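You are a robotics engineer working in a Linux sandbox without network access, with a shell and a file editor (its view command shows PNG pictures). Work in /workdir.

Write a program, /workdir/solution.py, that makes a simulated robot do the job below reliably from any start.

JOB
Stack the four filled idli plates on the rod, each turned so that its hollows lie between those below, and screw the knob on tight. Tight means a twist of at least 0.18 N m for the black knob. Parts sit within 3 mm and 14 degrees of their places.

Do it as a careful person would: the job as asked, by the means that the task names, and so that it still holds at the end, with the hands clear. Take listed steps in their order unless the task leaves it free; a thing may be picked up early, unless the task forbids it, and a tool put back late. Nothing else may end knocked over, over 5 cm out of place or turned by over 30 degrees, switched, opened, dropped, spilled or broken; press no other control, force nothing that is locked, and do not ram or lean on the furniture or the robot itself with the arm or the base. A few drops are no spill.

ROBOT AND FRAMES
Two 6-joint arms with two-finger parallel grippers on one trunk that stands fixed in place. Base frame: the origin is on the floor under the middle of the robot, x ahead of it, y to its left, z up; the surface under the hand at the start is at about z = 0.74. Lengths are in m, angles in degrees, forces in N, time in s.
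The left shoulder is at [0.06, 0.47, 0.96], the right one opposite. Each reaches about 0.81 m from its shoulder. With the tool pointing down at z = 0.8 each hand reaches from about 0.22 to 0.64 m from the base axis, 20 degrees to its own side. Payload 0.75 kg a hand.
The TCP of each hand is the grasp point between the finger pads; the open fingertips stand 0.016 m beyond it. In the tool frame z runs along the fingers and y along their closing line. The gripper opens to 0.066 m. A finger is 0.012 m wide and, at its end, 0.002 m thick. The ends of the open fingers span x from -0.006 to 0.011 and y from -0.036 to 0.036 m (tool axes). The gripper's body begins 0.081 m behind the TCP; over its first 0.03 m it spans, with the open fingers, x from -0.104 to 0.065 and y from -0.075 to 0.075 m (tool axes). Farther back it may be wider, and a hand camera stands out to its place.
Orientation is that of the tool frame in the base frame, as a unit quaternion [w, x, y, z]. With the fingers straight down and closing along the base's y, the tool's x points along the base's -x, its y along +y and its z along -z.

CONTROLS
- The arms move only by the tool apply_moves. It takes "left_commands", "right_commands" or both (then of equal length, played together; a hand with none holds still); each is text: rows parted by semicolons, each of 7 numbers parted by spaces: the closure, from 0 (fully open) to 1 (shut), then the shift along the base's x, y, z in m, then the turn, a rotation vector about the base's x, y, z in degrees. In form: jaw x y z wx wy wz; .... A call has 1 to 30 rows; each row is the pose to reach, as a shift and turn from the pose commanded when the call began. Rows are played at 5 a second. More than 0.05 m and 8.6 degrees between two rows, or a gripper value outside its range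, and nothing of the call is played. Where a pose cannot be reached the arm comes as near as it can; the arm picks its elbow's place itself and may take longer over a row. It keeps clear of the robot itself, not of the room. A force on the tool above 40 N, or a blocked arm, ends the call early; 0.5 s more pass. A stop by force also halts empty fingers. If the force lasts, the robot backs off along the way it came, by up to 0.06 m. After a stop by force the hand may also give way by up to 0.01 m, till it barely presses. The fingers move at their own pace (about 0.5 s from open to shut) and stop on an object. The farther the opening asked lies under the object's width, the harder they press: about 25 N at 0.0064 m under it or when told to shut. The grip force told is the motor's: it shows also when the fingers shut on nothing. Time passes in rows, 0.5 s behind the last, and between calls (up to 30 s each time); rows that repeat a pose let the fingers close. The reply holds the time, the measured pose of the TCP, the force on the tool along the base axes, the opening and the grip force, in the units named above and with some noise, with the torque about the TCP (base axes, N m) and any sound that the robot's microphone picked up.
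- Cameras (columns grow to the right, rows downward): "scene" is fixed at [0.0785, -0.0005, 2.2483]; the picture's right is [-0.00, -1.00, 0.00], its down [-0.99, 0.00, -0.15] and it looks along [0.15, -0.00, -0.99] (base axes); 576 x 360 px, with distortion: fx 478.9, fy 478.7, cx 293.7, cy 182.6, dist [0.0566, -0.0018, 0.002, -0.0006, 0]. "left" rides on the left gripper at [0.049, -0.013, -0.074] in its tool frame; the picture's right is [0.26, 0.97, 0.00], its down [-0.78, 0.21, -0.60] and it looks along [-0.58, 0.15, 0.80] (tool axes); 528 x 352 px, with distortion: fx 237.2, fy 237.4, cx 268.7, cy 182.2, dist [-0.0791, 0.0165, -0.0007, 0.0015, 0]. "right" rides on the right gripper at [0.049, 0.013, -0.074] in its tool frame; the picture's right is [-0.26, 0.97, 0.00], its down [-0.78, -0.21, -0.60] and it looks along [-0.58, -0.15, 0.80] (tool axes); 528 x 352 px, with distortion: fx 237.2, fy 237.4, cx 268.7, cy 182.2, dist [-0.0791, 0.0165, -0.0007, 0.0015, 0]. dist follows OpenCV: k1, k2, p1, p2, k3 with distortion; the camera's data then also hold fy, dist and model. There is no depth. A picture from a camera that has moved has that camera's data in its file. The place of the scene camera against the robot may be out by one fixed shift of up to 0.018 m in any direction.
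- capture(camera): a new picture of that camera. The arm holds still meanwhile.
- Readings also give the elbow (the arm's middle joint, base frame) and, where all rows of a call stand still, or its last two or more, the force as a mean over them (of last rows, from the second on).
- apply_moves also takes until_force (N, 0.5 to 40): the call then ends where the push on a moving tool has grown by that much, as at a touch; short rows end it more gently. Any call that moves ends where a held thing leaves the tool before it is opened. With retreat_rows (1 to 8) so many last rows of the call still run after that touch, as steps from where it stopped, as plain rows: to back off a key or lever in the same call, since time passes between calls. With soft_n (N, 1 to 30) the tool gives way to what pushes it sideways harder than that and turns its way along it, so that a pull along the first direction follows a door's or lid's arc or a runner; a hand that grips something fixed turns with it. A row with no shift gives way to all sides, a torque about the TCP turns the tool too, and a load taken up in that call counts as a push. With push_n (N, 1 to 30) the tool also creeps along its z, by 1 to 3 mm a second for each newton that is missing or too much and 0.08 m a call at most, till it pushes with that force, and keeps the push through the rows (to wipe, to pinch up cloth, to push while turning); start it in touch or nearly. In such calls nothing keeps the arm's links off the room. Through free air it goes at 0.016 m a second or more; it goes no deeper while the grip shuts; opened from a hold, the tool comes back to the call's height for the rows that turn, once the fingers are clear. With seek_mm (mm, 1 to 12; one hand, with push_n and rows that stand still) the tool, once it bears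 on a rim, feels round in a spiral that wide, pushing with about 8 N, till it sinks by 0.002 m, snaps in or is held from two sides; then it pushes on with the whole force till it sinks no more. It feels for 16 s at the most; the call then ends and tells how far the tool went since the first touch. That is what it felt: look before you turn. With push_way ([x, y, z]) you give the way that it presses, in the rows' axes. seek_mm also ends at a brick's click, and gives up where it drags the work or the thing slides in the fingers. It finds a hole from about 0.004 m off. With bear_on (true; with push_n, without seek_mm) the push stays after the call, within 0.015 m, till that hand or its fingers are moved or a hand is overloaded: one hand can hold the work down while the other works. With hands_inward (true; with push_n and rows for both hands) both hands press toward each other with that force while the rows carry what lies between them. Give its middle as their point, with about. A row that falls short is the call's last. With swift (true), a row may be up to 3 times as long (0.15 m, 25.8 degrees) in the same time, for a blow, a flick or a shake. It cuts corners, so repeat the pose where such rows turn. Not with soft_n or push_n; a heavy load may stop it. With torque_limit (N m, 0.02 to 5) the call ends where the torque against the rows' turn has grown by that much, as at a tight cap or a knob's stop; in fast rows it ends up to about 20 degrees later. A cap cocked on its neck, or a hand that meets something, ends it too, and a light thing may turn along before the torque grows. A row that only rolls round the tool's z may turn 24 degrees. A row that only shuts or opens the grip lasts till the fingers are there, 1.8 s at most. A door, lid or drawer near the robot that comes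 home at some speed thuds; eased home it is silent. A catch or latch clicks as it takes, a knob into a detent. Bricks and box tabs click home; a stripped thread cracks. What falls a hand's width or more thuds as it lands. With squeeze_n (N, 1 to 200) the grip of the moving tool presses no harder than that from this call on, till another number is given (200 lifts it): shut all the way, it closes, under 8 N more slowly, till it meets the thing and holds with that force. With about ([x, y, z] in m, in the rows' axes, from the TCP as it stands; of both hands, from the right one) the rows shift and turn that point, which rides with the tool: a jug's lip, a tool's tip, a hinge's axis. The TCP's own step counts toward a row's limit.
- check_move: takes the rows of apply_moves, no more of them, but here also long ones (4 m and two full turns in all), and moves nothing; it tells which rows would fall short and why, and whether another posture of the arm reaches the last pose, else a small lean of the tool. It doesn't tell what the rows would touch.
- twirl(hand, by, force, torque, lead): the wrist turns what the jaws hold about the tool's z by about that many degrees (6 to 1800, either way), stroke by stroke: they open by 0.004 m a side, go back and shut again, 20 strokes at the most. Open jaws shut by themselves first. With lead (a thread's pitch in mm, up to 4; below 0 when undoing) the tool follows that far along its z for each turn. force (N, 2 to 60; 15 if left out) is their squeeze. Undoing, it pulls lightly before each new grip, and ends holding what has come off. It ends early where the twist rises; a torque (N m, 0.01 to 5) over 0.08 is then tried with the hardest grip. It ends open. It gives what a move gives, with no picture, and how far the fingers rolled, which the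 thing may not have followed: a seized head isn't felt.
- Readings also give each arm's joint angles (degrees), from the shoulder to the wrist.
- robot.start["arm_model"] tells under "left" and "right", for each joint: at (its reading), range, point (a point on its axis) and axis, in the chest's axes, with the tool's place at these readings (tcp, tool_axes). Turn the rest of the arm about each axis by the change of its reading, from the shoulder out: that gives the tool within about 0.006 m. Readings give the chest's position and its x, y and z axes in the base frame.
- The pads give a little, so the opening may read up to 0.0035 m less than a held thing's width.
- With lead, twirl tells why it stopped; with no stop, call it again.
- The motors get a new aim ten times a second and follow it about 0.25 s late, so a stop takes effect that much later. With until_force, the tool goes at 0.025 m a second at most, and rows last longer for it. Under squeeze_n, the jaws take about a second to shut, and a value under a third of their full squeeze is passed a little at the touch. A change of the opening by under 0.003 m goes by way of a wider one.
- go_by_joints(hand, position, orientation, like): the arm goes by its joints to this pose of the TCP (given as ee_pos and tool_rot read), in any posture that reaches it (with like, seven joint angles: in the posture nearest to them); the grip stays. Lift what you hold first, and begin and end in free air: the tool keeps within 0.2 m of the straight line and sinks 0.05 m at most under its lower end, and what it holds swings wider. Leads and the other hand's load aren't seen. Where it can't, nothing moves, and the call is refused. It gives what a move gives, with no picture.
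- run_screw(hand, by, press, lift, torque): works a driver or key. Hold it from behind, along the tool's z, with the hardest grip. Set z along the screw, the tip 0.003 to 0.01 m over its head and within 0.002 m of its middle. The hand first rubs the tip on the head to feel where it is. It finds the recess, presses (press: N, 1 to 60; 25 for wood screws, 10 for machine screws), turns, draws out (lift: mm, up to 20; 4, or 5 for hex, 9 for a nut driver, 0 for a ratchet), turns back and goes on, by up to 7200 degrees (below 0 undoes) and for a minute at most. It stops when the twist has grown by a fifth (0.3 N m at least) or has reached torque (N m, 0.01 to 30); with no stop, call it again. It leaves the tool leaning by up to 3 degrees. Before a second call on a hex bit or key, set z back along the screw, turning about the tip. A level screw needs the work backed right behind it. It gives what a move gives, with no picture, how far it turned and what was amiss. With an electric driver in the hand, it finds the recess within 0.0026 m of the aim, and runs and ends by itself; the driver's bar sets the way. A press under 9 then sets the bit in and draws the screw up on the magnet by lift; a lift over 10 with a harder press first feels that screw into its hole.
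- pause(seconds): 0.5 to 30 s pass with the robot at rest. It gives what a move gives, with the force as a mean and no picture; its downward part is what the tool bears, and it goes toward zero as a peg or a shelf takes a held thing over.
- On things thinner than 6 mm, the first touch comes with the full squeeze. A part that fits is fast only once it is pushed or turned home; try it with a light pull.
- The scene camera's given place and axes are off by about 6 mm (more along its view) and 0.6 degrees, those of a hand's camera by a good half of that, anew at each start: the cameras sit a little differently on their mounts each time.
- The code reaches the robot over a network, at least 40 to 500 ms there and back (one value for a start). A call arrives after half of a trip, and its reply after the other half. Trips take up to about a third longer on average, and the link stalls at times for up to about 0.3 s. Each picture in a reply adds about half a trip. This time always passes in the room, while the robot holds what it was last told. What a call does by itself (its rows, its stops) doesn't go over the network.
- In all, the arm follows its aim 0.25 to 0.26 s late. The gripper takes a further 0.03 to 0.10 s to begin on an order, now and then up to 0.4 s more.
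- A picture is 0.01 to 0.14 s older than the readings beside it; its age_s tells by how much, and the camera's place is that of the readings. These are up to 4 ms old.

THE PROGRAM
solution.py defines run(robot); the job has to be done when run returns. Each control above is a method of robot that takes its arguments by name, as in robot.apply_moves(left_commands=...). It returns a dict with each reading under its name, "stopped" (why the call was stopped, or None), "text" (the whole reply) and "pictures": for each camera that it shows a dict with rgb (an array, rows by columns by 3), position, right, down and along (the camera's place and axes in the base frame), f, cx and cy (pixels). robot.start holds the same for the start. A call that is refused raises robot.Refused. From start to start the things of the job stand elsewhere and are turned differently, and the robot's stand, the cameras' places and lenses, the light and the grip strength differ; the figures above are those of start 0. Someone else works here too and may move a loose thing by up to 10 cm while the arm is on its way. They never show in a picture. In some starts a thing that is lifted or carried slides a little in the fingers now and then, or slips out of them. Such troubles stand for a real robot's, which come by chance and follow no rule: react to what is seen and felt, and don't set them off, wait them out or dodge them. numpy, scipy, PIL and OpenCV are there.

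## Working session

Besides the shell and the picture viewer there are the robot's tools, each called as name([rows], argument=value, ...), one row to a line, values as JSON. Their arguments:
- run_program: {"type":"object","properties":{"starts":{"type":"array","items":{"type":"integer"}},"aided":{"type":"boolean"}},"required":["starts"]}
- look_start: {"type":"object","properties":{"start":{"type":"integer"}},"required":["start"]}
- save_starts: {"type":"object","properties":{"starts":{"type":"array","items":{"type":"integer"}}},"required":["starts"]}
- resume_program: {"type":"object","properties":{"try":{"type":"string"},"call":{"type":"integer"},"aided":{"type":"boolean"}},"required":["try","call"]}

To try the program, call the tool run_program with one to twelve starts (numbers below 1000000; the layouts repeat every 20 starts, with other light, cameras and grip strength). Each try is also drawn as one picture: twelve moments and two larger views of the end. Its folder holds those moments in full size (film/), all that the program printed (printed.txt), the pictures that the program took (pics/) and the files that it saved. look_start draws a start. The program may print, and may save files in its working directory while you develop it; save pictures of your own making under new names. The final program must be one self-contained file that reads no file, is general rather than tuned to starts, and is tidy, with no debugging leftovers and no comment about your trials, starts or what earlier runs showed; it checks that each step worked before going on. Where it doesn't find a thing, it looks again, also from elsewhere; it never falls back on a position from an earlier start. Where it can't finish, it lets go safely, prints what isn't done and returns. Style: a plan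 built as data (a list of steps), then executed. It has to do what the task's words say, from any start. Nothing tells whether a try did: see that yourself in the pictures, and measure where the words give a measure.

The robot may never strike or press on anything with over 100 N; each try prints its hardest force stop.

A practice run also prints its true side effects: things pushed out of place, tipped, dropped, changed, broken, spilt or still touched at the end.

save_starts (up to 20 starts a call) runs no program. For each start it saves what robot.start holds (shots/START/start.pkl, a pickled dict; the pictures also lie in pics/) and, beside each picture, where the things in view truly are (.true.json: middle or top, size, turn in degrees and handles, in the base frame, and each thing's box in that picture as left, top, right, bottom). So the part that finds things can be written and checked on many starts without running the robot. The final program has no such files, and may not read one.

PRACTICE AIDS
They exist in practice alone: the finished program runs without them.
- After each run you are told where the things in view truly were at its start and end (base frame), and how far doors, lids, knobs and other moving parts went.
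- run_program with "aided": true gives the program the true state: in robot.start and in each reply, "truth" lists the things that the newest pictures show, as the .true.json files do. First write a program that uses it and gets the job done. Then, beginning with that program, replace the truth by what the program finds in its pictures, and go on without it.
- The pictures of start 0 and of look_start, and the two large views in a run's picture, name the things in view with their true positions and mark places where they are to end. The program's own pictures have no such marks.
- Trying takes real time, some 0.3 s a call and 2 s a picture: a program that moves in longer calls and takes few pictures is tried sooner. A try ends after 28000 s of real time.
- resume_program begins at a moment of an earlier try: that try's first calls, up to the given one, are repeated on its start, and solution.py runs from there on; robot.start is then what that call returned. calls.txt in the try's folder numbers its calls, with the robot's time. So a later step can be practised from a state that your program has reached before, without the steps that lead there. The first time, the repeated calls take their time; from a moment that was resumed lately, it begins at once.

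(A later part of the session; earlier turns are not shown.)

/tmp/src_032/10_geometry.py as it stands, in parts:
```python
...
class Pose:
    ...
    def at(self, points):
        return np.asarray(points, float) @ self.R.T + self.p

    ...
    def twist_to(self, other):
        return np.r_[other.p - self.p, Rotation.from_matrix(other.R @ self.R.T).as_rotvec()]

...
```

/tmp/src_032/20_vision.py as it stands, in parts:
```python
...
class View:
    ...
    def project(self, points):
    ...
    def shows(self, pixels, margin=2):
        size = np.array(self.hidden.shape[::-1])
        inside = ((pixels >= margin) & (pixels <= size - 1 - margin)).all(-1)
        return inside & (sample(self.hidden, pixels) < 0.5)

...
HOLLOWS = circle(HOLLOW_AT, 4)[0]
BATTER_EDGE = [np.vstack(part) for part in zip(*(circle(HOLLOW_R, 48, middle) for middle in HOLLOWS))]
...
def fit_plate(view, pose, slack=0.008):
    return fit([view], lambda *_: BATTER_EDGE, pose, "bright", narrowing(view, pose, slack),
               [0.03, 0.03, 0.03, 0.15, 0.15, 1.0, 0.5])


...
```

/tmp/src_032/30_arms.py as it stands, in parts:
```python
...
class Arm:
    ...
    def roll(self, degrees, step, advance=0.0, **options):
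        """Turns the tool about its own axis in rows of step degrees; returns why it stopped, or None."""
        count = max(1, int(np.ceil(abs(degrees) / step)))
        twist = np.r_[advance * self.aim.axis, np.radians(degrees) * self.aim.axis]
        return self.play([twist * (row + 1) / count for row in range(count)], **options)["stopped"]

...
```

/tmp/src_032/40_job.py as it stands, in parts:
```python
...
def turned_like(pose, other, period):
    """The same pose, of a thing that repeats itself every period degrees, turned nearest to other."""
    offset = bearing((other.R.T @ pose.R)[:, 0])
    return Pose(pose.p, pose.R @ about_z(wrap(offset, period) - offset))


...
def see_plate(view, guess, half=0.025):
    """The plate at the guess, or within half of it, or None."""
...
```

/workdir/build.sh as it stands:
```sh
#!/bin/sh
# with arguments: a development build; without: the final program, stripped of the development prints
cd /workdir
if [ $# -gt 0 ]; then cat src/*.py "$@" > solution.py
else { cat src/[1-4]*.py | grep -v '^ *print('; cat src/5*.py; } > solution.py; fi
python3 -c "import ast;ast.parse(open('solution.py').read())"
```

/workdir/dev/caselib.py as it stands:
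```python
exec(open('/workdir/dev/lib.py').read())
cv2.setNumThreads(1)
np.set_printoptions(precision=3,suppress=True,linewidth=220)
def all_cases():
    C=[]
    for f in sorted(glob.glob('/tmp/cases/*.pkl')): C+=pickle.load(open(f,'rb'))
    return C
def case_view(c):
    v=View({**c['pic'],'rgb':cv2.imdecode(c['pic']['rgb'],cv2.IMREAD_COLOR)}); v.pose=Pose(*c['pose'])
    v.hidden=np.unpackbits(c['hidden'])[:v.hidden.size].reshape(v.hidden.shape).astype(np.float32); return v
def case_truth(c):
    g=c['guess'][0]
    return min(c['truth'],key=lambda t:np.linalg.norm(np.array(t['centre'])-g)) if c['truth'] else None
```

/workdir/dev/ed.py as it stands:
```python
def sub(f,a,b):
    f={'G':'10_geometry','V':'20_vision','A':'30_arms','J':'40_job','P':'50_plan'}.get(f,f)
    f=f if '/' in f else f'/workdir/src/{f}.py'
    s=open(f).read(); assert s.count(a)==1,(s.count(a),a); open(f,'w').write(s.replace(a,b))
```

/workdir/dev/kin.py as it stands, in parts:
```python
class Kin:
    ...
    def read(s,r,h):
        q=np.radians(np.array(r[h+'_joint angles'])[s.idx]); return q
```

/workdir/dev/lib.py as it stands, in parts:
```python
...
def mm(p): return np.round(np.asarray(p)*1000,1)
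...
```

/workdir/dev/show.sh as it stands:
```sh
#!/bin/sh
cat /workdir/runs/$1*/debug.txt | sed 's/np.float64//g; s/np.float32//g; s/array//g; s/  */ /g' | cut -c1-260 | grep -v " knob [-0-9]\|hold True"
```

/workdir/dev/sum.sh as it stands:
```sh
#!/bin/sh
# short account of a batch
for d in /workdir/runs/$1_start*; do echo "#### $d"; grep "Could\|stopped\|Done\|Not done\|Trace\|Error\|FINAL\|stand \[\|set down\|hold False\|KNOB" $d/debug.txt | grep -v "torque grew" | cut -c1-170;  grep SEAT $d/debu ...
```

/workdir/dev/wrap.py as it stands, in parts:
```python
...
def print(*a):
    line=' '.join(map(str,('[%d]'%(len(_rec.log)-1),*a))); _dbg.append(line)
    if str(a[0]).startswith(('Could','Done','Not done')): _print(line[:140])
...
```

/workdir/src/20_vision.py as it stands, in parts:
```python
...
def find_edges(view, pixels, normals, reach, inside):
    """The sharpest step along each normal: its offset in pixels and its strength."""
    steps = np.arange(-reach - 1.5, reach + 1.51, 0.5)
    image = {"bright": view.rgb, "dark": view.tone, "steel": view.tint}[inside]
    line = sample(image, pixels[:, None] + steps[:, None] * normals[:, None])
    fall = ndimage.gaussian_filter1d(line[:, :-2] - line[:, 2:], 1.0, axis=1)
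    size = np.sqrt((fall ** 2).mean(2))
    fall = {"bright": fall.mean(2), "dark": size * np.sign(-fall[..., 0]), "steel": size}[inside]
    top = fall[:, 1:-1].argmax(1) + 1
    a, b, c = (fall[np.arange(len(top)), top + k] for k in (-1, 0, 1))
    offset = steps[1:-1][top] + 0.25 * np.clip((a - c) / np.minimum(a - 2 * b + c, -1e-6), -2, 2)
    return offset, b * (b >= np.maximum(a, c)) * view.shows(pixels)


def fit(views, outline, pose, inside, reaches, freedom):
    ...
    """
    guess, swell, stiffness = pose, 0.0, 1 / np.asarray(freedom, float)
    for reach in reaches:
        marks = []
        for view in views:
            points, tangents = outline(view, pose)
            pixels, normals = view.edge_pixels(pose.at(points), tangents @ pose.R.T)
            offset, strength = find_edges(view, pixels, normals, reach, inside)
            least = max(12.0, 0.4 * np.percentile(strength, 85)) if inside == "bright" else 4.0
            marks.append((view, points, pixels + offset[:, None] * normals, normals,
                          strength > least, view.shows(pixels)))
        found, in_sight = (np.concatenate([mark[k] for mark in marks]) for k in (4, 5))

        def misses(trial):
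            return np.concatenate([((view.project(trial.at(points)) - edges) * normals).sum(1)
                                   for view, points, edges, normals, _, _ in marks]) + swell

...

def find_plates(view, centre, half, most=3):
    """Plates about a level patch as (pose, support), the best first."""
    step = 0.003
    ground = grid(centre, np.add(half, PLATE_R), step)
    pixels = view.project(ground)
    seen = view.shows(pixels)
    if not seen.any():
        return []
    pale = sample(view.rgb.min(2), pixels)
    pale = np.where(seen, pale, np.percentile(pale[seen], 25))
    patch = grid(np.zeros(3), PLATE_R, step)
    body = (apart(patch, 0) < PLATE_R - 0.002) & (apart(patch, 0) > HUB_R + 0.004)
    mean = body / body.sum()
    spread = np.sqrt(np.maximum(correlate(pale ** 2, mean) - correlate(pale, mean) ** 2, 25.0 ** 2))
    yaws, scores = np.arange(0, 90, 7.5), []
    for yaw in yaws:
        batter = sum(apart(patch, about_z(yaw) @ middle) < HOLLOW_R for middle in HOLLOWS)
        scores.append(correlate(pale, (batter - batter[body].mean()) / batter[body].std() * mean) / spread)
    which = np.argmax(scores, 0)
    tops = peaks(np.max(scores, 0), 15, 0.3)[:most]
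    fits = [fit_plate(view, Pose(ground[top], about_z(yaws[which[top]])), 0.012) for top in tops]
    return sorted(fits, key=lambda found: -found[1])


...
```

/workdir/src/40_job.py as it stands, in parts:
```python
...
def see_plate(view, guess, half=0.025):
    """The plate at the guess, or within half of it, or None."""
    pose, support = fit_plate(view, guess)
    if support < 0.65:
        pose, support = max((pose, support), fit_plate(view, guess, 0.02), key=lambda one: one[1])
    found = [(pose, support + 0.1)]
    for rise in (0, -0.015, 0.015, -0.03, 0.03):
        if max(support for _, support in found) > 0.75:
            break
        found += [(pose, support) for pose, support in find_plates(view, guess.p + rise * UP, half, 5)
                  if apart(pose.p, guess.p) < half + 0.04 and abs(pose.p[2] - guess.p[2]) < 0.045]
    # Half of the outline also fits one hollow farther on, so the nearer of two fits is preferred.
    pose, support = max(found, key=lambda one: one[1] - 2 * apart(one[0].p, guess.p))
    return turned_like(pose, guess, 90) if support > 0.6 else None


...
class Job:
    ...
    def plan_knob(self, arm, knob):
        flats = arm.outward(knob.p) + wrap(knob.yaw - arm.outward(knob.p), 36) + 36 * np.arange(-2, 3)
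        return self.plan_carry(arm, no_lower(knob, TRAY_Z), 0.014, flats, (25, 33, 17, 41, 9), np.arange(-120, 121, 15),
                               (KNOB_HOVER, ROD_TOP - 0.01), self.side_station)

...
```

```bash
cd /workdir; cat > /tmp/e1.py <<'EOF'
exec(open('/workdir/dev/ed.py').read())
sub('V','''    """The sharpest step along each normal: its offset in pixels and its strength."""''','''    """The plainest step along each normal: its offset in pixels and its strength."""''')
sub('V','''    top = fall[:, 1:-1].argmax(1) + 1
    a, b, c = (fall[np.arange(len(top)), top + k] for k in (-1, 0, 1))
    offset = steps[1:-1][top] + 0.25 * np.clip((a - c) / np.minimum(a - 2 * b + c, -1e-6), -2, 2)
    return offset, b * (b >= np.maximum(a, c)) * view.shows(pixels)
''','''    worth = fall[:, 1:-1]
    crest = worth >= np.maximum(fall[:, :-2], fall[:, 2:])
    if inside == "bright":
        # Glare can make the steel almost as pale as the batter, so the palest steps count most.
        worth = worth * crest * (line[:, 2:-2].min(2) / 255) ** 2
    rows, top = np.arange(len(pixels)), worth.argmax(1)
    a, b, c = (fall[rows, top + k] for k in range(3))
    offset = steps[2:-2][top] + 0.25 * np.clip((a - c) / np.minimum(a - 2 * b + c, -1e-6), -2, 2)
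    return offset, (worth * crest)[rows, top] * view.shows(pixels)
''')
sub('V','max(12.0, 0.4 * np.percentile(strength, 85))','max(2.0, 0.15 * np.percentile(strength, 85))')
sub('V','''def find_plates(view, centre, half, most=3):''','''def centred(view, pose, support):
    """The fit itself or, if it rests on two hollows only, the one beside it that finds more of the plate."""
    def found(one):
        return one[1] * max(view.shows(view.project(one[0].at(BATTER_EDGE[0]))).mean(), 0.6)

    if found((pose, support)) > 0.65:
        return pose, support
    beside = max((fit_plate(view, pose @ Pose(step)) for step in HOLLOWS + np.roll(HOLLOWS, 1, 0)), key=found)
    return beside if found(beside) > found((pose, support)) + 0.12 else (pose, support)


def find_plates(view, centre, half, most=3):''')
sub('J','''    return turned_like(pose, guess, 90) if support > 0.6 else None
''','''    return turned_like(centred(view, pose, support)[0], guess, 90) if support > 0.6 else None
''')
sub('J','(25, 33, 17, 41, 9)','(25, 33, 17, 9)')
EOF
python3 /tmp/e1.py; cat dev/lib.py | head -40; cat dev/cases.py; ls /tmp/cases | wc -l
```

```text
import glob,json,pickle,sys,os,time
for f in sorted(glob.glob('/workdir/src/*.py')): exec(compile(open(f).read(),f,'exec'))
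np.set_printoptions(precision=2,suppress=True,linewidth=200)
def load(f):
    r=pickle.load(open(f,'rb')); return View(list(r['pictures'].values())[0]),r
def draw(view,curves,scale=2,box=None,cols=None,gamma=1.0):
    im=cv2.resize(np.clip(255*(view.rgb/255)**gamma,0,255).astype(np.uint8),None,fx=scale,fy=scale,interpolation=cv2.INTER_CUBIC)
    for i,uv in enumerate(curves):
        for p in np.reshape(uv,(-1,2)):
            if np.all(np.abs(p)<2000): cv2.circle(im,(int(((p[0]+.5)*scale-.5)*16),int(((p[1]+.5)*scale-.5)*16)),10,(255,0,0) if cols is None else cols[i],-1,cv2.LINE_AA,4)
    if box is not None: im=crop(im,[b*scale for b in box])
    return im
def crop(im,b):
    b=[int(round(x)) for x in b]; P=1500
    return np.pad(im,((P,P),(P,P),(0,0)))[b[1]+P:b[3]+P,b[0]+P:b[2]+P].copy()
def around(v,p,r): c=np.round(v.project(p)); return [c[0]-r,c[1]-r,c[0]+r,c[1]+r]
def tile(ims,cols):
    h=max(i.shape[0] for i in ims); w=max(i.shape[1] for i in ims)
    M=np.zeros((h*((len(ims)+cols-1)//cols),w*cols,3),np.uint8)
    for k,i in enumerate(ims): M[(k//cols)*h:(k//cols)*h+i.shape[0],(k%cols)*w:(k%cols)*w+i.shape[1]]=np.clip(i,0,255)
    return M
def save(im,f='/tmp/m0.png'): cv2.imwrite(f,np.clip(im,0,255).astype(np.uint8)[...,::-1])
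def things(st): return json.load(open(f'/workdir/shots/{st}/pics/000_scene.true.json'))['things']
def start(st): return pickle.load(open(f'/workdir/shots/{st}/start.pkl','rb'))
def mm(p): return np.round(np.asarray(p)*1000,1)
def read_log(run):
    f=glob.glob(f'/workdir/runs/{run}*/log.pkl')[0]; L=pickle.load(open(f,'rb'))
    for n,kw,r in L:
        for v in (r.get('pictures') or {}).values(): v['rgb']=cv2.imdecode(v['rgb'],cv2.IMREAD_COLOR)
    return L
class EndOfLog(BaseException): pass
class Replay:
    class Refused(Exception): pass
    def __init__(s,L,upto=None): s.L=L; s.start=L[0][2]; s.i=0; s.upto=upto or len(L)-1
    def __getattr__(s,name):
        def f(**kw):
            s.i+=1
            if s.i>s.upto or s.L[s.i][0]!=name: raise EndOfLog(f'call {s.i}: wanted {name}')
            return s.L[s.i][2]
        return f
"""replays runs with their own program and records every see_plate call"""
import sys,pickle,glob,cv2,numpy as np,inspect,os
cv2.setNumThreads(1)
for run in sys.argv[1:]:
    d=f'/workdir/runs/{run}'
    L=pickle.load(open(d+'/log.pkl','rb'))
    for n,kw,r in L:
        for v in (r.get('pictures') or {}).values(): v['rgb']=cv2.imdecode(v['rgb'],cv2.IMREAD_COLOR)
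    class End(BaseException): pass
    class Replay:
        class Refused(Exception): pass
        def __init__(s): s.start=L[0][2]; s.i=0
        def __getattr__(s,name):
            def f(**kw):
                s.i+=1
                if s.i>=len(L) or L[s.i][0]!=name: raise End(s.i)
                return L[s.i][2]
            return f
    src=open(d+'/solution.py').read(); src=src[:src.index('# ---- development wrapper')]
    G={'_true':lambda n:[],'print':lambda *a:None}; exec(src,G)
    R=Replay(); out=[]; sp=G['see_plate']; jobs=[]; ji=G['Job'].__init__; vi=G['View'].__init__
    def init(s,r): ji(s,r); jobs.append(s)
    def vinit(s,p): vi(s,p); s.i=R.i
    G['Job'].__init__=init; G['View'].__init__=vinit
    def see_plate(view,guess,half=0.025):
        r=sp(view,guess,half); j=jobs[0]
        cam=L[view.i][1].get('camera')
        other=[a for a in j.arms if a.name!=cam][0]
        out.append(dict(run=run,i=view.i,cam=cam,by=[f.function for f in inspect.stack(0)[1:3]],pose=(view.pose.p,view.pose.R),hidden=np.packbits(view.hidden>0.5),
            guess=(guess.p,guess.R),half=half,result=r and (r.p,r.R),holder=j.load.arm.name if j.load else None,
            other=(other.pose.p,other.pose.R,other.reading('opening')),pic={**L[view.i][2]['pictures'][cam],'rgb':cv2.imencode('.png',L[view.i][2]['pictures'][cam]['rgb'])[1]},
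            truth=[t for t in L[view.i][2].get('truth',[]) if 'plate' in t['name']],stacked=j.stacked))
        return r
    G['see_plate']=see_plate
    try: G['run'](R)
    except End as e: print(run,'diverged at',e)
    pickle.dump(out,open(f'/tmp/cases/{run}.pkl','wb')); print(run,len(out),R.i,len(L),flush=True)
18
```

```bash
cd /workdir; cat > /tmp/ev.py <<'EOF'
exec(open('/workdir/dev/caselib.py').read())
part=int(sys.argv[1])
C=all_cases(); n=0; t0=time.time(); D=[]
for k,c in enumerate(C):
    if k%2!=part: continue
    v=case_view(c); g=Pose(*c['guess']); r=see_plate(v,g,c['half']); old=c['result']
    t=case_truth(c)
    tag=f"{c['run']} {c['i']} {c['by']} {c['cam']}"
    if old is None or r is None:
        print(tag,'old',old is not None,'new',r is not None, '' if r is None or t is None else mm(r.p-t['centre']), '' if r is None else mm(r.p-g.p))
    else:
        d=np.linalg.norm(r.p-old[0]); a=np.degrees(np.linalg.norm(Pose(*old).twist_to(r)[3:])); D.append((d*1000,a))
        if d>0.002 or a>1.5: print(tag,'moved',mm(r.p-old[0]),round(a,1),'to truth',t and mm(r.p-t['centre']),t and mm(old[0]-t['centre']))
print(len(D),np.percentile(D,[50,90,99],axis=0),time.time()-t0)
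EOF
(python3 /tmp/ev.py 0 > /tmp/ev0.txt 2>&1 &); python3 /tmp/ev.py 1 > /tmp/ev1.txt 2>&1; sleep 8; cat /tmp/ev0.txt /tmp/ev1.txt
```

```text
031_start34 65 ['check_hold', 'carry'] left moved [ 1.9 -1.3 -0.4] 1.2 to truth [ 14.8  15.4 -12.7] [ 12.8  16.7 -12.3]
032_start41 101 ['find_rod', 'thread_plate'] right old False new True [  0.2 -11.7 -21.9] [  0.7 -12.4 -20.4]
032_start41 168 ['find_rod', 'thread_plate'] right old False new True [  0.9 -10.  -21. ] [  0.6 -11.3 -18. ]
032_start43 74 ['find_rod', 'thread_plate'] right old False new True [  1.5 -25.6 -27.7] [  4.7 -24.5 -22.5]
032_start43 107 ['find_rod', 'thread_plate'] right old False new True [  7.1 -27.9 -26.5] [ 10.1 -26.3 -21.4]
032_start44 73 ['find_rod', 'thread_plate'] right old False new True [ -0.9 -14.2 -20.7] [  3.4 -14.7  -9.6]
032_start44 107 ['find_rod', 'thread_plate'] right old False new True [  2.8 -15.8 -21.1] [  7.6 -15.7  -9.9]
032_start54 76 ['check_hold', 'carry'] left moved [ 2.3 -1.9 -0.5] 1.5 to truth [ 14.   16.1 -12.1] [ 11.7  18.  -11.6]
032_start54 80 ['find_rod', 'thread_plate'] right old False new True [ -1.6  -7.9 -12.9] [-13.1 -26.4  -0.6]
032_start54 124 ['find_rod', 'thread_plate'] right old False new True [  0.8  -9.4 -11.8] [-10.5 -27.2   0.3]
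032_start54 165 ['find_rod', 'thread_plate'] right old False new True [  0.1  -9.9 -11.6] [-13.6 -26.2   0.2]
032_start54 210 ['find_rod', 'thread_plate'] right old False new True [  3.6 -14.2 -14.2] [ -6.3 -21.1 -14.7]
032_start54 280 ['find_rod', 'thread_plate'] right old False new True [  0.2 -10.9 -13.7] [ -5.8 -23.3  -4. ]
032_start54 318 ['find_rod', 'thread_plate'] right old False new True [ -1.7  -8.  -13.5] [ -6.  -20.9  -3.2]
1184 [[0.008 0.006]
 [0.052 0.029]
 [0.242 0.208]] 205.21713161468506
030_start28 59 ['find_rod', 'thread_plate'] right moved [ 61.  -33.9   3.9] 0.2 to truth [-0.8  2.1 -0.1] [-61.7  36.   -4. ]
030_start28 99 ['check_hold', 'carry'] left moved [ 1.7 -1.4 -0.3] 1.4 to truth [ 10.1  14.4 -13.4] [  8.4  15.8 -13.1]
032_start41 99 ['find_rod', 'thread_plate'] right old False new True [  3.1 -12.1 -20.3] [  3.8 -13.1 -18.8]
032_start41 166 ['find_rod', 'thread_plate'] right old False new True [  2.7 -11.4 -20.4] [  2.9 -13.2 -16.9]
032_start43 72 ['find_rod', 'thread_plate'] right old False new True [  6.5 -28.5 -26.2] [  9.  -27.  -21.8]
032_start43 407 ['measure', 'lower_knob'] right old False new False  
032_start44 71 ['find_rod', 'thread_plate'] right old False new True [  2.1 -16.1 -20.6] [  6.8 -16.   -9.3]
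032_start44 109 ['find_rod', 'thread_plate'] right old False new True [ -0.1 -14.1 -20.1] [  4.3 -14.5  -9.3]
032_start54 72 ['check_hold', 'carry'] left moved [-0.2 -2.7 -0.6] 1.4 to truth [8.6 3.  7.1] [8.8 5.7 7.7]
032_start54 78 ['find_rod', 'thread_plate'] right old False new True [  0.6  -9.1 -12.3] [-10.9 -27.4  -0.1]
032_start54 122 ['check_hold', 'carry'] left moved [ 2.4 -1.8 -0.5] 1.5 to truth [ 13.5  16.9 -13.3] [ 11.1  18.6 -12.7]
032_start54 126 ['find_rod', 'thread_plate'] right old False new True [ -1.   -7.9 -12.6] [-12.1 -25.9  -0.3]
032_start54 163 ['check_hold', 'carry'] left old False new True [ 13.7  16.5 -12.8] [-0.1 -0.2 -0.4]
032_start54 167 ['find_rod', 'thread_plate'] right old False new True [ -0.7  -8.9 -12. ] [-14.4 -25.3  -0.1]
032_start54 278 ['find_rod', 'thread_plate'] right old False new True [  1.  -11.4 -14.4] [ -4.9 -23.9  -3.7]
032_start54 316 ['find_rod', 'thread_plate'] right old False new True [  0.2  -8.6 -12.4] [ -4.  -21.5  -2.6]
1183 [[0.009 0.007]
 [0.053 0.031]
 [0.328 0.216]] 198.12913131713867
```

```bash
cd /workdir; ./build.sh dev/wrap.py; rm -rf /tmp/src_033; cp -r src /tmp/src_033
```

```text
(no output)
```

run_program(starts=[56,57,58,59,60,61,62,63,64,65,66,67], aided=true)

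```text
start 56: the program ran to its end; ended at 707 s after 472 calls; force stops 0; side effects: none; picture: runs/033_start56/film.png
truly, at the start (base frame, m): idli stand rod middle [0.442, 0.089, 0.835], turned -98.0 degrees; idli plate middle [0.368, 0.492, 0.762], turned 99.0 degrees; idli plate middle [0.363, 0.293, 0.762], turned 121.0 degrees; idli plate middle [0.394, -0.116, 0.762], turned 173.0 degrees; idli plate middle [0.471, -0.318, 0.762], turned 112.0 degrees; black knob middle [0.36, -0.235, 0.76], turned 110.0 degrees; long green tray middle [0.366, 0.392, 0.746], turned -91.0 degrees; long brown tray middle [0.428, -0.21, 0.746], turned -70.0 degrees
truly, at the end (base frame, m): idli stand rod middle [0.374, 0.072, 0.835], turned 124.0 degrees; idli plate middle [0.374, 0.072, 0.824], turned -89.0 degrees; idli plate middle [0.374, 0.072, 0.788], turned 46.0 degrees; idli plate middle [0.374, 0.072, 0.86], turned 135.0 degrees; idli plate middle [0.374, 0.072, 0.896], turned 88.0 degrees; black knob middle [0.374, 0.072, 0.93], turned -133.0 degrees; long green tray middle [0.366, 0.392, 0.746], turned -91.0 degrees; long brown tray middle [0.428, -0.21, 0.746], turned -70.0 degrees
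[472] Done: the plates are stacked and the knob is tight.

start 57: the program ran to its end; ended at 769 s after 494 calls; force stops 0; side effects: none; picture: runs/033_start57/film.png
truly, at the start (base frame, m): idli stand rod middle [0.489, 0.025, 0.835], turned -86.0 degrees; idli plate middle [0.379, 0.429, 0.762], turned 96.0 degrees; idli plate middle [0.366, 0.23, 0.762], turned 118.0 degrees; idli plate middle [0.415, -0.197, 0.762], turned 163.0 degrees; idli plate middle [0.451, -0.394, 0.762], turned 121.0 degrees; black knob middle [0.362, -0.309, 0.76], turned 100.0 degrees; long brown tray middle [0.433, -0.296, 0.746], turned -80.0 degrees; long green tray middle [0.373, 0.33, 0.746], turned -94.0 degrees
truly, at the end (base frame, m): idli stand rod middle [0.325, 0.033, 0.835], turned -114.0 degrees; idli plate middle [0.325, 0.033, 0.824], turned -7.0 degrees; idli plate middle [0.325, 0.033, 0.788], turned 38.0 degrees; idli plate middle [0.325, 0.033, 0.86], turned -141.0 degrees; idli plate middle [0.325, 0.033, 0.896], turned 84.0 degrees; black knob middle [0.325, 0.033, 0.93], turned 3.0 degrees; long green tray middle [0.373, 0.33, 0.746], turned -94.0 degrees; long brown tray middle [0.433, -0.296, 0.746], turned -80.0 degrees
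[33] Could not bring the stand within reach: the fingers missed the rod.
[142] Could not stack plate 2: the left arm was stopped: stopped in row 7 (left hand): the held thing left the tool; the commanded pose is n
[494] Done: the plates are stacked and the knob is tight.

start 58: the program ran to its end; ended at 792 s after 549 calls; force stops 0; side effects: none; picture: runs/033_start58/film.png
truly, at the start (base frame, m): idli stand rod middle [0.388, 0.064, 0.835], turned -90.0 degrees; idli plate middle [0.339, 0.472, 0.762], turned 102.0 degrees; idli plate middle [0.346, 0.272, 0.762], turned 124.0 degrees; idli plate middle [0.434, -0.146, 0.762], turned 151.0 degrees; idli plate middle [0.428, -0.346, 0.762], turned 109.0 degrees; black knob middle [0.359, -0.244, 0.76], turned 88.0 degrees; long brown tray middle [0.431, -0.246, 0.746], turned -92.0 degrees; long green tray middle [0.342, 0.372, 0.746], turned -88.0 degrees
truly, at the end (base frame, m): idli stand rod middle [0.387, 0.067, 0.835], turned -135.0 degrees; idli plate middle [0.387, 0.067, 0.824], turned -40.0 degrees; idli plate middle [0.386, 0.067, 0.788], turned 96.0 degrees; idli plate middle [0.387, 0.067, 0.86], turned -175.0 degrees; idli plate middle [0.387, 0.067, 0.896], turned 140.0 degrees; black knob middle [0.387, 0.067, 0.93], turned 101.0 degrees; long green tray middle [0.342, 0.372, 0.746], turned -88.0 degrees; long brown tray middle [0.431, -0.246, 0.746], turned -92.0 degrees
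[39] Could not stack plate 1: it slipped out of the fingers.
[549] Done: the plates are stacked and the knob is tight.

start 59: the program ran to its end; ended at 854 s after 468 calls; force stops 0; side effects: none; picture: runs/033_start59/film.png
truly, at the start (base frame, m): idli stand rod middle [0.484, 0.105, 0.835], turned -64.0 degrees; idli plate middle [0.378, 0.515, 0.762], turned 99.0 degrees; idli plate middle [0.376, 0.315, 0.762], turned 121.0 degrees; idli plate middle [0.47, -0.099, 0.762], turned 154.0 degrees; idli plate middle [0.472, -0.299, 0.762], turned 112.0 degrees; black knob middle [0.399, -0.199, 0.76], turned 91.0 degrees; long brown tray middle [0.471, -0.199, 0.746], turned -89.0 degrees; long green tray middle [0.377, 0.415, 0.746], turned -91.0 degrees
truly, at the end (base frame, m): idli stand rod middle [0.357, 0.059, 0.835], turned -168.0 degrees; idli plate middle [0.356, 0.059, 0.824], turned -88.0 degrees; idli plate middle [0.356, 0.059, 0.788], turned -43.0 degrees; idli plate middle [0.357, 0.058, 0.86], turned 45.0 degrees; idli plate middle [0.356, 0.059, 0.896], turned -1.0 degrees; black knob middle [0.357, 0.059, 0.93], turned -100.0 degrees; long green tray middle [0.377, 0.415, 0.746], turned -91.0 degrees
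[468] Done: the plates are stacked and the knob is tight.

start 60: the program ran to its end; ended at 849 s after 480 calls; force stops 0; side effects: none; picture: runs/033_start60/film.png
truly, at the start (base frame, m): idli stand rod middle [0.425, 0.05, 0.835], turned -91.0 degrees; idli plate middle [0.342, 0.445, 0.762], turned 101.0 degrees; idli plate middle [0.328, 0.226, 0.762], turned -169.0 degrees; idli plate middle [0.404, -0.142, 0.762], turned 152.0 degrees; idli plate middle [0.402, -0.342, 0.762], turned 110.0 degrees; black knob middle [0.331, -0.241, 0.76], turned 89.0 degrees; long brown tray middle [0.403, -0.242, 0.746], turned -91.0 degrees; long green tray middle [0.344, 0.345, 0.746], turned -89.0 degrees
truly, at the end (base frame, m): idli stand rod middle [0.337, 0.041, 0.835], turned -119.0 degrees; idli plate middle [0.337, 0.041, 0.824], turned 14.0 degrees; idli plate middle [0.337, 0.04, 0.788], turned -121.0 degrees; idli plate middle [0.337, 0.041, 0.86], turned 151.0 degrees; idli plate middle [0.337, 0.041, 0.896], turned -164.0 degrees; black knob middle [0.337, 0.041, 0.93], turned -19.0 degrees; long green tray middle [0.344, 0.345, 0.746], turned -89.0 degrees; long brown tray middle [0.403, -0.242, 0.746], turned -91.0 degrees
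[480] Done: the plates are stacked and the knob is tight.

start 61: the program ran to its end; ended at 831 s after 532 calls; force stops 0; side effects: none; picture: runs/033_start61/film.png
truly, at the start (base frame, m): idli stand rod middle [0.456, 0.093, 0.835], turned -62.0 degrees; idli plate middle [0.364, 0.516, 0.762], turned 97.0 degrees; idli plate middle [0.354, 0.316, 0.762], turned 119.0 degrees; idli plate middle [0.458, -0.124, 0.762], turned 154.0 degrees; idli plate middle [0.464, -0.324, 0.762], turned 112.0 degrees; black knob middle [0.389, -0.226, 0.76], turned 91.0 degrees; long brown tray middle [0.461, -0.224, 0.746], turned -89.0 degrees; long green tray middle [0.359, 0.416, 0.746], turned -93.0 degrees
truly, at the end (base frame, m): idli stand rod middle [0.375, 0.079, 0.835], turned -168.0 degrees; idli plate middle [0.375, 0.078, 0.824], turned -97.0 degrees; idli plate middle [0.375, 0.079, 0.788], turned 38.0 degrees; idli plate middle [0.376, 0.078, 0.86], turned 38.0 degrees; idli plate middle [0.375, 0.078, 0.896], turned -7.0 degrees; black knob middle [0.375, 0.079, 0.93], turned -132.0 degrees; long green tray middle [0.359, 0.416, 0.746], turned -93.0 degrees
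[132] Could not stack plate 2: it slipped out of the fingers.
[532] Done: the plates are stacked and the knob is tight.

start 62: the program ran to its end; ended at 1068 s after 557 calls; force stops 0; side effects: none; picture: runs/033_start62/film.png
truly, at the start (base frame, m): idli stand rod middle [0.475, 0.062, 0.835], turned -92.0 degrees; idli plate middle [0.385, 0.495, 0.762], turned 95.0 degrees; idli plate middle [0.369, 0.296, 0.762], turned 117.0 degrees; idli plate middle [0.422, -0.138, 0.762], turned 144.0 degrees; idli plate middle [0.392, -0.336, 0.762], turned 102.0 degrees; black knob middle [0.336, -0.226, 0.76], turned 81.0 degrees; long green tray middle [0.377, 0.395, 0.746], turned -95.0 degrees; long brown tray middle [0.407, -0.237, 0.746], turned -99.0 degrees
truly, at the end (base frame, m): idli stand rod middle [0.36, 0.07, 0.835], turned -129.0 degrees; idli plate middle [0.36, 0.07, 0.824], turned 81.0 degrees; idli plate middle [0.36, 0.069, 0.788], turned -54.0 degrees; idli plate middle [0.36, 0.07, 0.86], turned 127.0 degrees; idli plate middle [0.36, 0.07, 0.896], turned 166.0 degrees; black knob middle [0.36, 0.07, 0.93], turned 47.0 degrees; long green tray middle [0.377, 0.395, 0.746], turned -95.0 degrees; long brown tray middle [0.407, -0.237, 0.746], turned -99.0 degrees
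[485] Could not screw the knob tight: the knob does not show on the rod.
[557] Done: the plates are stacked and the knob is tight.

start 63: the program ran to its end; ended at 935 s after 574 calls; force stops 0; side effects: none; picture: runs/033_start63/film.png
truly, at the start (base frame, m): idli stand rod middle [0.499, 0.069, 0.835], turned -91.0 degrees; idli plate middle [0.435, 0.506, 0.762], turned 177.0 degrees; idli plate middle [0.45, 0.295, 0.762], turned 122.0 degrees; idli plate middle [0.498, -0.119, 0.762], turned 150.0 degrees; idli plate middle [0.486, -0.318, 0.762], turned 108.0 degrees; black knob middle [0.42, -0.214, 0.76], turned 87.0 degrees; long brown tray middle [0.492, -0.219, 0.746], turned -93.0 degrees; long green tray middle [0.45, 0.395, 0.746], turned -90.0 degrees
truly, at the end (base frame, m): idli stand rod middle [0.395, 0.068, 0.835], turned 147.0 degrees; idli plate middle [0.395, 0.068, 0.824], turned -64.0 degrees; idli plate middle [0.395, 0.068, 0.788], turned -109.0 degrees; idli plate middle [0.395, 0.068, 0.86], turned 71.0 degrees; idli plate middle [0.395, 0.068, 0.896], turned -65.0 degrees; black knob middle [0.395, 0.068, 0.93], turned -2.0 degrees
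[338] Could not set the knob on the rod: it is not where it was seen.
[574] Done: the plates are stacked and the knob is tight.

start 64: the program ran to its end; ended at 1024 s after 630 calls; force stops 0; side effects: none; picture: runs/033_start64/film.png
truly, at the start (base frame, m): idli stand rod middle [0.519, 0.038, 0.835], turned -97.0 degrees; idli plate middle [0.368, 0.449, 0.762], turned 103.0 degrees; idli plate middle [0.379, 0.249, 0.762], turned 125.0 degrees; idli plate middle [0.393, -0.171, 0.762], turned 156.0 degrees; idli plate middle [0.403, -0.37, 0.762], turned 114.0 degrees; black knob middle [0.326, -0.274, 0.76], turned 93.0 degrees; long green tray middle [0.373, 0.349, 0.746], turned -87.0 degrees; long brown tray middle [0.398, -0.27, 0.746], turned -87.0 degrees
truly, at the end (base frame, m): idli stand rod middle [0.367, 0.067, 0.835], turned -146.0 degrees; idli plate middle [0.367, 0.066, 0.824], turned 43.0 degrees; idli plate middle [0.367, 0.066, 0.788], turned 88.0 degrees; idli plate middle [0.367, 0.066, 0.86], turned 88.0 degrees; idli plate middle [0.367, 0.066, 0.896], turned 43.0 degrees; black knob middle [0.367, 0.067, 0.93], turned -40.0 degrees; long brown tray middle [0.398, -0.27, 0.746], turned -87.0 degrees; long green tray middle [0.373, 0.349, 0.746], turned -87.0 degrees
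[364] Could not set the knob on the rod: the top plate does not show.
[425] Could not set the knob on the rod: the top plate does not show.
[630] Done: the plates are stacked and the knob is tight.

start 65: the program ran to its end; ended at 891 s after 479 calls; force stops 0; side effects: none; picture: runs/033_start65/film.png
truly, at the start (base frame, m): idli stand rod middle [0.423, 0.001, 0.835], turned -104.0 degrees; idli plate middle [0.33, 0.426, 0.762], turned 103.0 degrees; idli plate middle [0.339, 0.226, 0.762], turned 125.0 degrees; idli plate middle [0.394, -0.23, 0.762], turned 153.0 degrees; idli plate middle [0.394, -0.43, 0.762], turned 111.0 degrees; black knob middle [0.322, -0.33, 0.76], turned 90.0 degrees; long brown tray middle [0.394, -0.33, 0.746], turned -90.0 degrees; teal t-shirt middle [0.619, -0.568, 0.772]; long green tray middle [0.334, 0.326, 0.746], turned -87.0 degrees
truly, at the end (base frame, m): idli stand rod middle [0.344, 0.058, 0.835], turned -141.0 degrees; idli plate middle [0.344, 0.058, 0.824], turned -25.0 degrees; idli plate middle [0.344, 0.058, 0.788], turned 112.0 degrees; idli plate middle [0.344, 0.058, 0.86], turned -160.0 degrees; idli plate middle [0.344, 0.058, 0.896], turned 62.0 degrees; black knob middle [0.344, 0.058, 0.93], turned 114.0 degrees; long green tray middle [0.334, 0.326, 0.746], turned -87.0 degrees; long brown tray middle [0.394, -0.33, 0.746], turned -90.0 degrees
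[479] Done: the plates are stacked and the knob is tight.

start 66: the program ran to its end; ended at 1142 s after 553 calls; force stops 0; side effects: none; picture: runs/033_start66/film.png
truly, at the start (base frame, m): idli stand rod middle [0.466, 0.105, 0.835], turned -84.0 degrees; idli plate middle [0.39, 0.529, 0.762], turned 95.0 degrees; idli plate middle [0.372, 0.329, 0.762], turned 117.0 degrees; idli plate middle [0.429, -0.098, 0.762], turned 149.0 degrees; idli plate middle [0.416, -0.298, 0.762], turned 107.0 degrees; black knob middle [0.351, -0.193, 0.76], turned 86.0 degrees; long brown tray middle [0.422, -0.198, 0.746], turned -94.0 degrees; long green tray middle [0.381, 0.429, 0.746], turned -95.0 degrees; red checked cloth middle [0.602, 0.67, 0.764]
truly, at the end (base frame, m): idli stand rod middle [0.387, 0.087, 0.835], turned 101.0 degrees; idli plate middle [0.388, 0.086, 0.824], turned -169.0 degrees; idli plate middle [0.387, 0.087, 0.788], turned -34.0 degrees; idli plate middle [0.388, 0.086, 0.86], turned -35.0 degrees; idli plate middle [0.388, 0.086, 0.896], turned 10.0 degrees; black knob middle [0.387, 0.087, 0.93], turned -66.0 degrees; long green tray middle [0.381, 0.429, 0.746], turned -95.0 degrees; long brown tray middle [0.422, -0.198, 0.746], turned -94.0 degrees
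[62] Could not stack plate 1: the left arm was stopped: stopped in row 10 (left hand): the held thing left the tool; the commanded pose is n
[296] Could not stack plate 4: the right arm was stopped: stopped in row 7 (right hand): the held thing left the tool; the commanded pose is
[553] Done: the plates are stacked and the knob is tight.

start 67: the program ran to its end; ended at 905 s after 552 calls; force stops 0; side effects: none; picture: runs/033_start67/film.png
truly, at the start (base frame, m): idli stand rod middle [0.529, 0.1, 0.835], turned -92.0 degrees; idli plate middle [0.375, 0.498, 0.762], turned 97.0 degrees; idli plate middle [0.356, 0.279, 0.763], turned -175.0 degrees; idli plate middle [0.411, -0.137, 0.762], turned 162.0 degrees; idli plate middle [0.443, -0.334, 0.762], turned 120.0 degrees; black knob middle [0.356, -0.247, 0.76], turned 99.0 degrees; long brown tray middle [0.427, -0.235, 0.746], turned -81.0 degrees; long green tray middle [0.37, 0.398, 0.746], turned -93.0 degrees
truly, at the end (base frame, m): idli stand rod middle [0.365, 0.074, 0.835], turned -121.0 degrees; idli plate middle [0.365, 0.073, 0.824], turned 43.0 degrees; idli plate middle [0.365, 0.074, 0.788], turned 178.0 degrees; idli plate middle [0.366, 0.074, 0.86], turned 88.0 degrees; idli plate middle [0.365, 0.074, 0.896], turned 42.0 degrees; black knob middle [0.365, 0.074, 0.93], turned 130.0 degrees; long brown tray middle [0.427, -0.235, 0.746], turned -81.0 degrees; long green tray middle [0.37, 0.398, 0.746], turned -93.0 degrees
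[283] Could not stack plate 4: the rod does not show under the plate.
[552] Done: the plates are stacked and the knob is tight.
```

```bash
cd /workdir; dev/sum.sh 033; dev/show.sh 033_start64 | sed -n '/set the knob/,/screw the knob/p' | head -60
```

```text
#### /workdir/runs/033_start56
[40]   stand [0.4377 0.0891 0.897 ] [0.3739 0.0755 0.9163] [-3.9, 4.1, -1.6] [([0.375, 0.073, 0.854], -98.0, 0)]
[42]   set down [0.3739 0.0751 0.9001] [2.0, -2.4, 3.1]
[42]   stand [([0.375, 0.073, 0.838], -98.0, 0)]
[349] KNOB 7.0 [([0.374, 0.067, 0.938], 175.0, 0)]
[471] FINAL -0.0 -1.5
[472] Done: the plates are stacked and the knob is tight.
 0 -1.5 0.0 0.0
#### /workdir/runs/033_start57
[33] Could not bring the stand within reach: the fingers missed the rod.
[53]   stand [0.4977 0.0332 0.9124] [0.3389 0.0472 0.9328] [-7.4, 7.8, -1.5] [([0.333, 0.04, 0.851], -89.0, 1)]
[55]   set down [0.3393 0.0475 0.9177] [1.9, -2.1, 3.0]
[55]   stand [([0.333, 0.04, 0.836], -89.0, 1)]
[142]   stopped: stopped in row 7 (left hand): the held thing left the tool; the commanded pose is now the measured one
[142] Could not stack plate 2: the left arm was stopped: stopped in row 7 (left hand): the held thing left the tool; the commanded pose is now the measured one.
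[382] KNOB 7.3 [([0.328, 0.034, 0.938], 69.0, 0)]
[493] FINAL -0.1 0.0
[494] Done: the plates are stacked and the knob is tight.
 0 -1.5 1.5 0.0
#### /workdir/runs/033_start58
[39] Could not stack plate 1: it slipped out of the fingers.
[419] KNOB 7.0 [([0.387, 0.059, 0.938], 177.0, 0)]
[548] FINAL 0.0 0.0
[549] Done: the plates are stacked and the knob is tight.
 0 -1.5 0.0 0.0
#### /workdir/runs/033_start59
[38]   stand [0.4839 0.1146 0.8987] [0.3714 0.0776 0.9199] [2.5, -5.6, 0.5] [([0.368, 0.063, 0.858], -64.0, 1)]
[40]   set down [0.3696 0.0799 0.9043] [0.5, -0.8, 2.4]
[40]   stand [([0.366, 0.066, 0.842], -64.0, 1)]
[344] KNOB 6.7 [([0.359, 0.058, 0.938], 46.0, 0)]
[467] FINAL -0.4 0.0
[468] Done: the plates are stacked and the knob is tight.
 0 -1.5 -3.0 0.0
#### /workdir/runs/033_start60
[38]   stand [0.4274 0.0446 0.9114] [0.3324 0.0405 0.9321] [7.5, -12.5, -4.7] [([0.333, 0.05, 0.856], -90.0, 1)]
[40]   set down [0.3316 0.0402 0.9221] [0.5, -0.1, 3.0]
[40]   stand [([0.333, 0.048, 0.846], -90.0, 2)]
[362] KNOB 6.9 [([0.336, 0.039, 0.938], 46.0, 0)]
[479] FINAL 0.2 0.0
[480] Done: the plates are stacked and the knob is tight.
 0 0.0 3.0 -1.5
#### /workdir/runs/033_start61
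[37]   stand [0.4576 0.0889 0.9088] [0.3757 0.0736 0.9305] [1.6, -1.3, -2.0] [([0.377, 0.077, 0.856], -62.0, 1)]
[39]   set down [0.3741 0.074  0.916 ] [1.4, -0.2, 3.1]
[39]   stand [([0.376, 0.078, 0.842], -62.0, 1)]
[132] Could not stack plate 2: it slipped out of the fingers.
[415] KNOB 7.1 [([0.376, 0.076, 0.938], 45.0, 0)]
[531] FINAL -0.2 1.5
[532] Done: the plates are stacked and the knob is tight.
 0 -1.5 0.0 1.5
#### /workdir/runs/033_start62
[40]   stand [0.4805 0.0595 0.9102] [0.3745 0.0719 0.9305] [-7.3, 7.5, -1.5] [([0.371, 0.077, 0.856], -79.0, 1)]
[42]   set down [0.3746 0.0725 0.9194] [1.1, -1.9, 2.6]
[42]   stand [([0.371, 0.077, 0.845], -79.0, 1)]
[387] KNOB 7.3 [([0.368, 0.07, 0.938], 140.0, 0)]
[485] Could not screw the knob tight: the knob does not show on the rod.
[556] FINAL 0.6 -6.0
[557] Done: the plates are stacked and the knob is tight.
 0 0.0 3.0 -4.5
#### /workdir/runs/033_start63
[38]   stand [0.4976 0.0618 0.9083] [0.3982 0.0634 0.9301] [2.9, -4.1, -2.6] [([0.402, 0.071, 0.856], -91.0, 1)]
[40]   set down [0.396  0.0654 0.9131] [1.7, -2.1, 3.6]
[40]   stand [([0.4, 0.073, 0.839], -91.0, 1)]
[338] Could not set the knob on the rod: it is not where it was seen.
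[432] KNOB 7.2 [([0.396, 0.063, 0.938], 155.0, 0)]
[573] FINAL -0.2 -1.5
[574] Done: the plates are stacked and the knob is tight.
 0 0.0 1.5 0.0
#### /workdir/runs/033_start64
[39]   stand [0.5205 0.0323 0.8994] [0.3728 0.0721 0.9194] [-4.9, 5.9, -1.0] [([0.371, 0.077, 0.854], -97.0, 0)]
[41]   set down [0.3732 0.0724 0.9037] [1.1, -1.9, 3.2]
[41]   stand [([0.371, 0.077, 0.839], -96.0, 0)]
[364] Could not set the knob on the rod: the top plate does not show.
[371]   set down [ 0.3326 -0.2753  0.7832] [-8.2, -2.6, 9.6]
[425] Could not set the knob on the rod: the top plate does not show.
[431]   set down [ 0.323  -0.2929  0.7781] [-1.3, -0.4, 4.5]
[510] KNOB 7.4 [([0.368, 0.07, 0.938], 59.0, 0)]
[629] FINAL -0.5 0.0
[630] Done: the plates are stacked and the knob is tight.
 0 -1.5 1.5 0.0
#### /workdir/runs/033_start65
[39]   stand [ 0.4225 -0.0011  0.8969] [0.3469 0.0515 0.9185] [-4.2, 4.7, 1.0] [([0.344, 0.05, 0.856], -99.0, 2)]
[41]   set down [0.348  0.0529 0.903 ] [1.9, -1.6, 3.7]
[41]   stand [([0.345, 0.052, 0.84], -99.0, 1)]
[356] KNOB 7.1 [([0.341, 0.049, 0.938], -167.0, 0)]
[478] FINAL -0.3 -3.0
[479] Done: the plates are stacked and the knob is tight.
 0 -1.5 -1.5 -1.5
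#### /workdir/runs/033_start66
[38]   stand [0.4641 0.1005 0.9123] [0.3635 0.0835 0.9427] [6.6, -0.2, 14.4] [([0.378, 0.089, 0.837], -85.0, 2)]
[40]   set down [0.3606 0.0857 0.9427] [2.8, 0.4, 6.3]
[40]   stand [([0.376, 0.09, 0.837], -84.0, 2)]
[62]   stopped: stopped in row 10 (left hand): the held thing left the tool; the commanded pose is now the measured one
[62] Could not stack plate 1: the left arm was stopped: stopped in row 10 (left hand): the held thing left the tool; the commanded pose is now the measured one.
[296]   stopped: stopped in row 7 (right hand): the held thing left the tool; the commanded pose is now the measured one
[296] Could not stack plate 4: the right arm was stopped: stopped in row 7 (right hand): the held thing left the tool; the commanded pose is now the measured one.
[430] KNOB 6.9 [([0.379, 0.086, 0.938], 150.0, 0)]
[552] FINAL -0.4 0.0
[553] Done: the plates are stacked and the knob is tight.
 0 0.0 0.0 0.0
#### /workdir/runs/033_start67
[39]   stand [0.5268 0.0952 0.8931] [0.3724 0.0764 0.9106] [-4.9, 7.9, -1.7] [([0.368, 0.075, 0.852], -92.0, 3)]
[41]   set down [0.3729 0.0757 0.8967] [-0.7, -0.5, 3.4]
[41]   stand [([0.368, 0.074, 0.838], -92.0, 3)]
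[283] Could not stack plate 4: the rod does not show under the plate.
[291]   set down [ 0.4363 -0.3306  0.7763] [-7.5, -5.1, 6.5]
[430] KNOB 6.6 [([0.365, 0.069, 0.938], -172.0, 0)]
[551] FINAL -0.3 0.0
[552] Done: the plates are stacked and the knob is tight.
 0 0.0 1.5 0.0
[335] == set the knob on the rod 487.1
[338] loose [(([ 0.318, -0.277, 0.739]), 0, -26, 0.98), (([ 0.318, -0.277, 0.739]), 0, -30, 0.98)] [([0.326, -0.274, 0.76], 93.0, 0)]
[364] Could not set the knob on the rod: the top plate does not show.
[371] set down [ 0.3326 -0.2753 0.7832] [-8.2, -2.6, 9.6]
[377] == set the knob on the rod 571.5
[379] gap [0.1 0. 1.6] 0.19
[382] loose [(([ 0.305, -0.273, 0.736]), 0, 116, 1.0), (([ 0.304, -0.273, 0.739]), 0, 119, 0.97)] [([0.325, -0.272, 0.76], 93.0, 0)]
[384] loose [(([ 0.318, -0.278, 0.738]), 0, 0, 0.95), (([ 0.318, -0.278, 0.738]), 0, -11, 0.95)] [([0.325, -0.272, 0.76], 93.0, 0)]
[385] loose [(([ 0.318, -0.278, 0.739]), 0, -4, 0.97), (([ 0.318, -0.278, 0.739]), 0, -15, 0.97)] [([0.325, -0.272, 0.76], 93.0, 0)]
[425] Could not set the knob on the rod: the top plate does not show.
[431] set down [ 0.323 -0.2929 0.7781] [-1.3, -0.4, 4.5]
[438] == set the knob on the rod 682.9
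[440] gap [0.2 0.2 3.6] 0.1
[443] loose [(([ 0.301, -0.277, 0.74 ]), 0, 103, 1.0), (([ 0.301, -0.277, 0.74 ]), 0, 99, 1.0)] [([0.323, -0.276, 0.76], 92.0, 0)]
[445] loose [(([ 0.317, -0.279, 0.74 ]), 0, -17, 0.97), (([ 0.317, -0.279, 0.74 ]), 0, -25, 0.97)] [([0.323, -0.276, 0.76], 92.0, 0)]
[446] loose [(([ 0.318, -0.278, 0.74 ]), 0, -20, 0.95), (([ 0.318, -0.278, 0.74 ]), 0, -25, 0.95)] [([0.323, -0.276, 0.76], 92.0, 0)]
[480] tip [ 0.3 0.7 190. ] [(0.24), (0.39)]
[510] gap [0.2 0.3 7.4] 0.74
[510] KNOB 7.4 [([0.368, 0.07, 0.938], 59.0, 0)]
[510] == screw the knob tight 783.3
```

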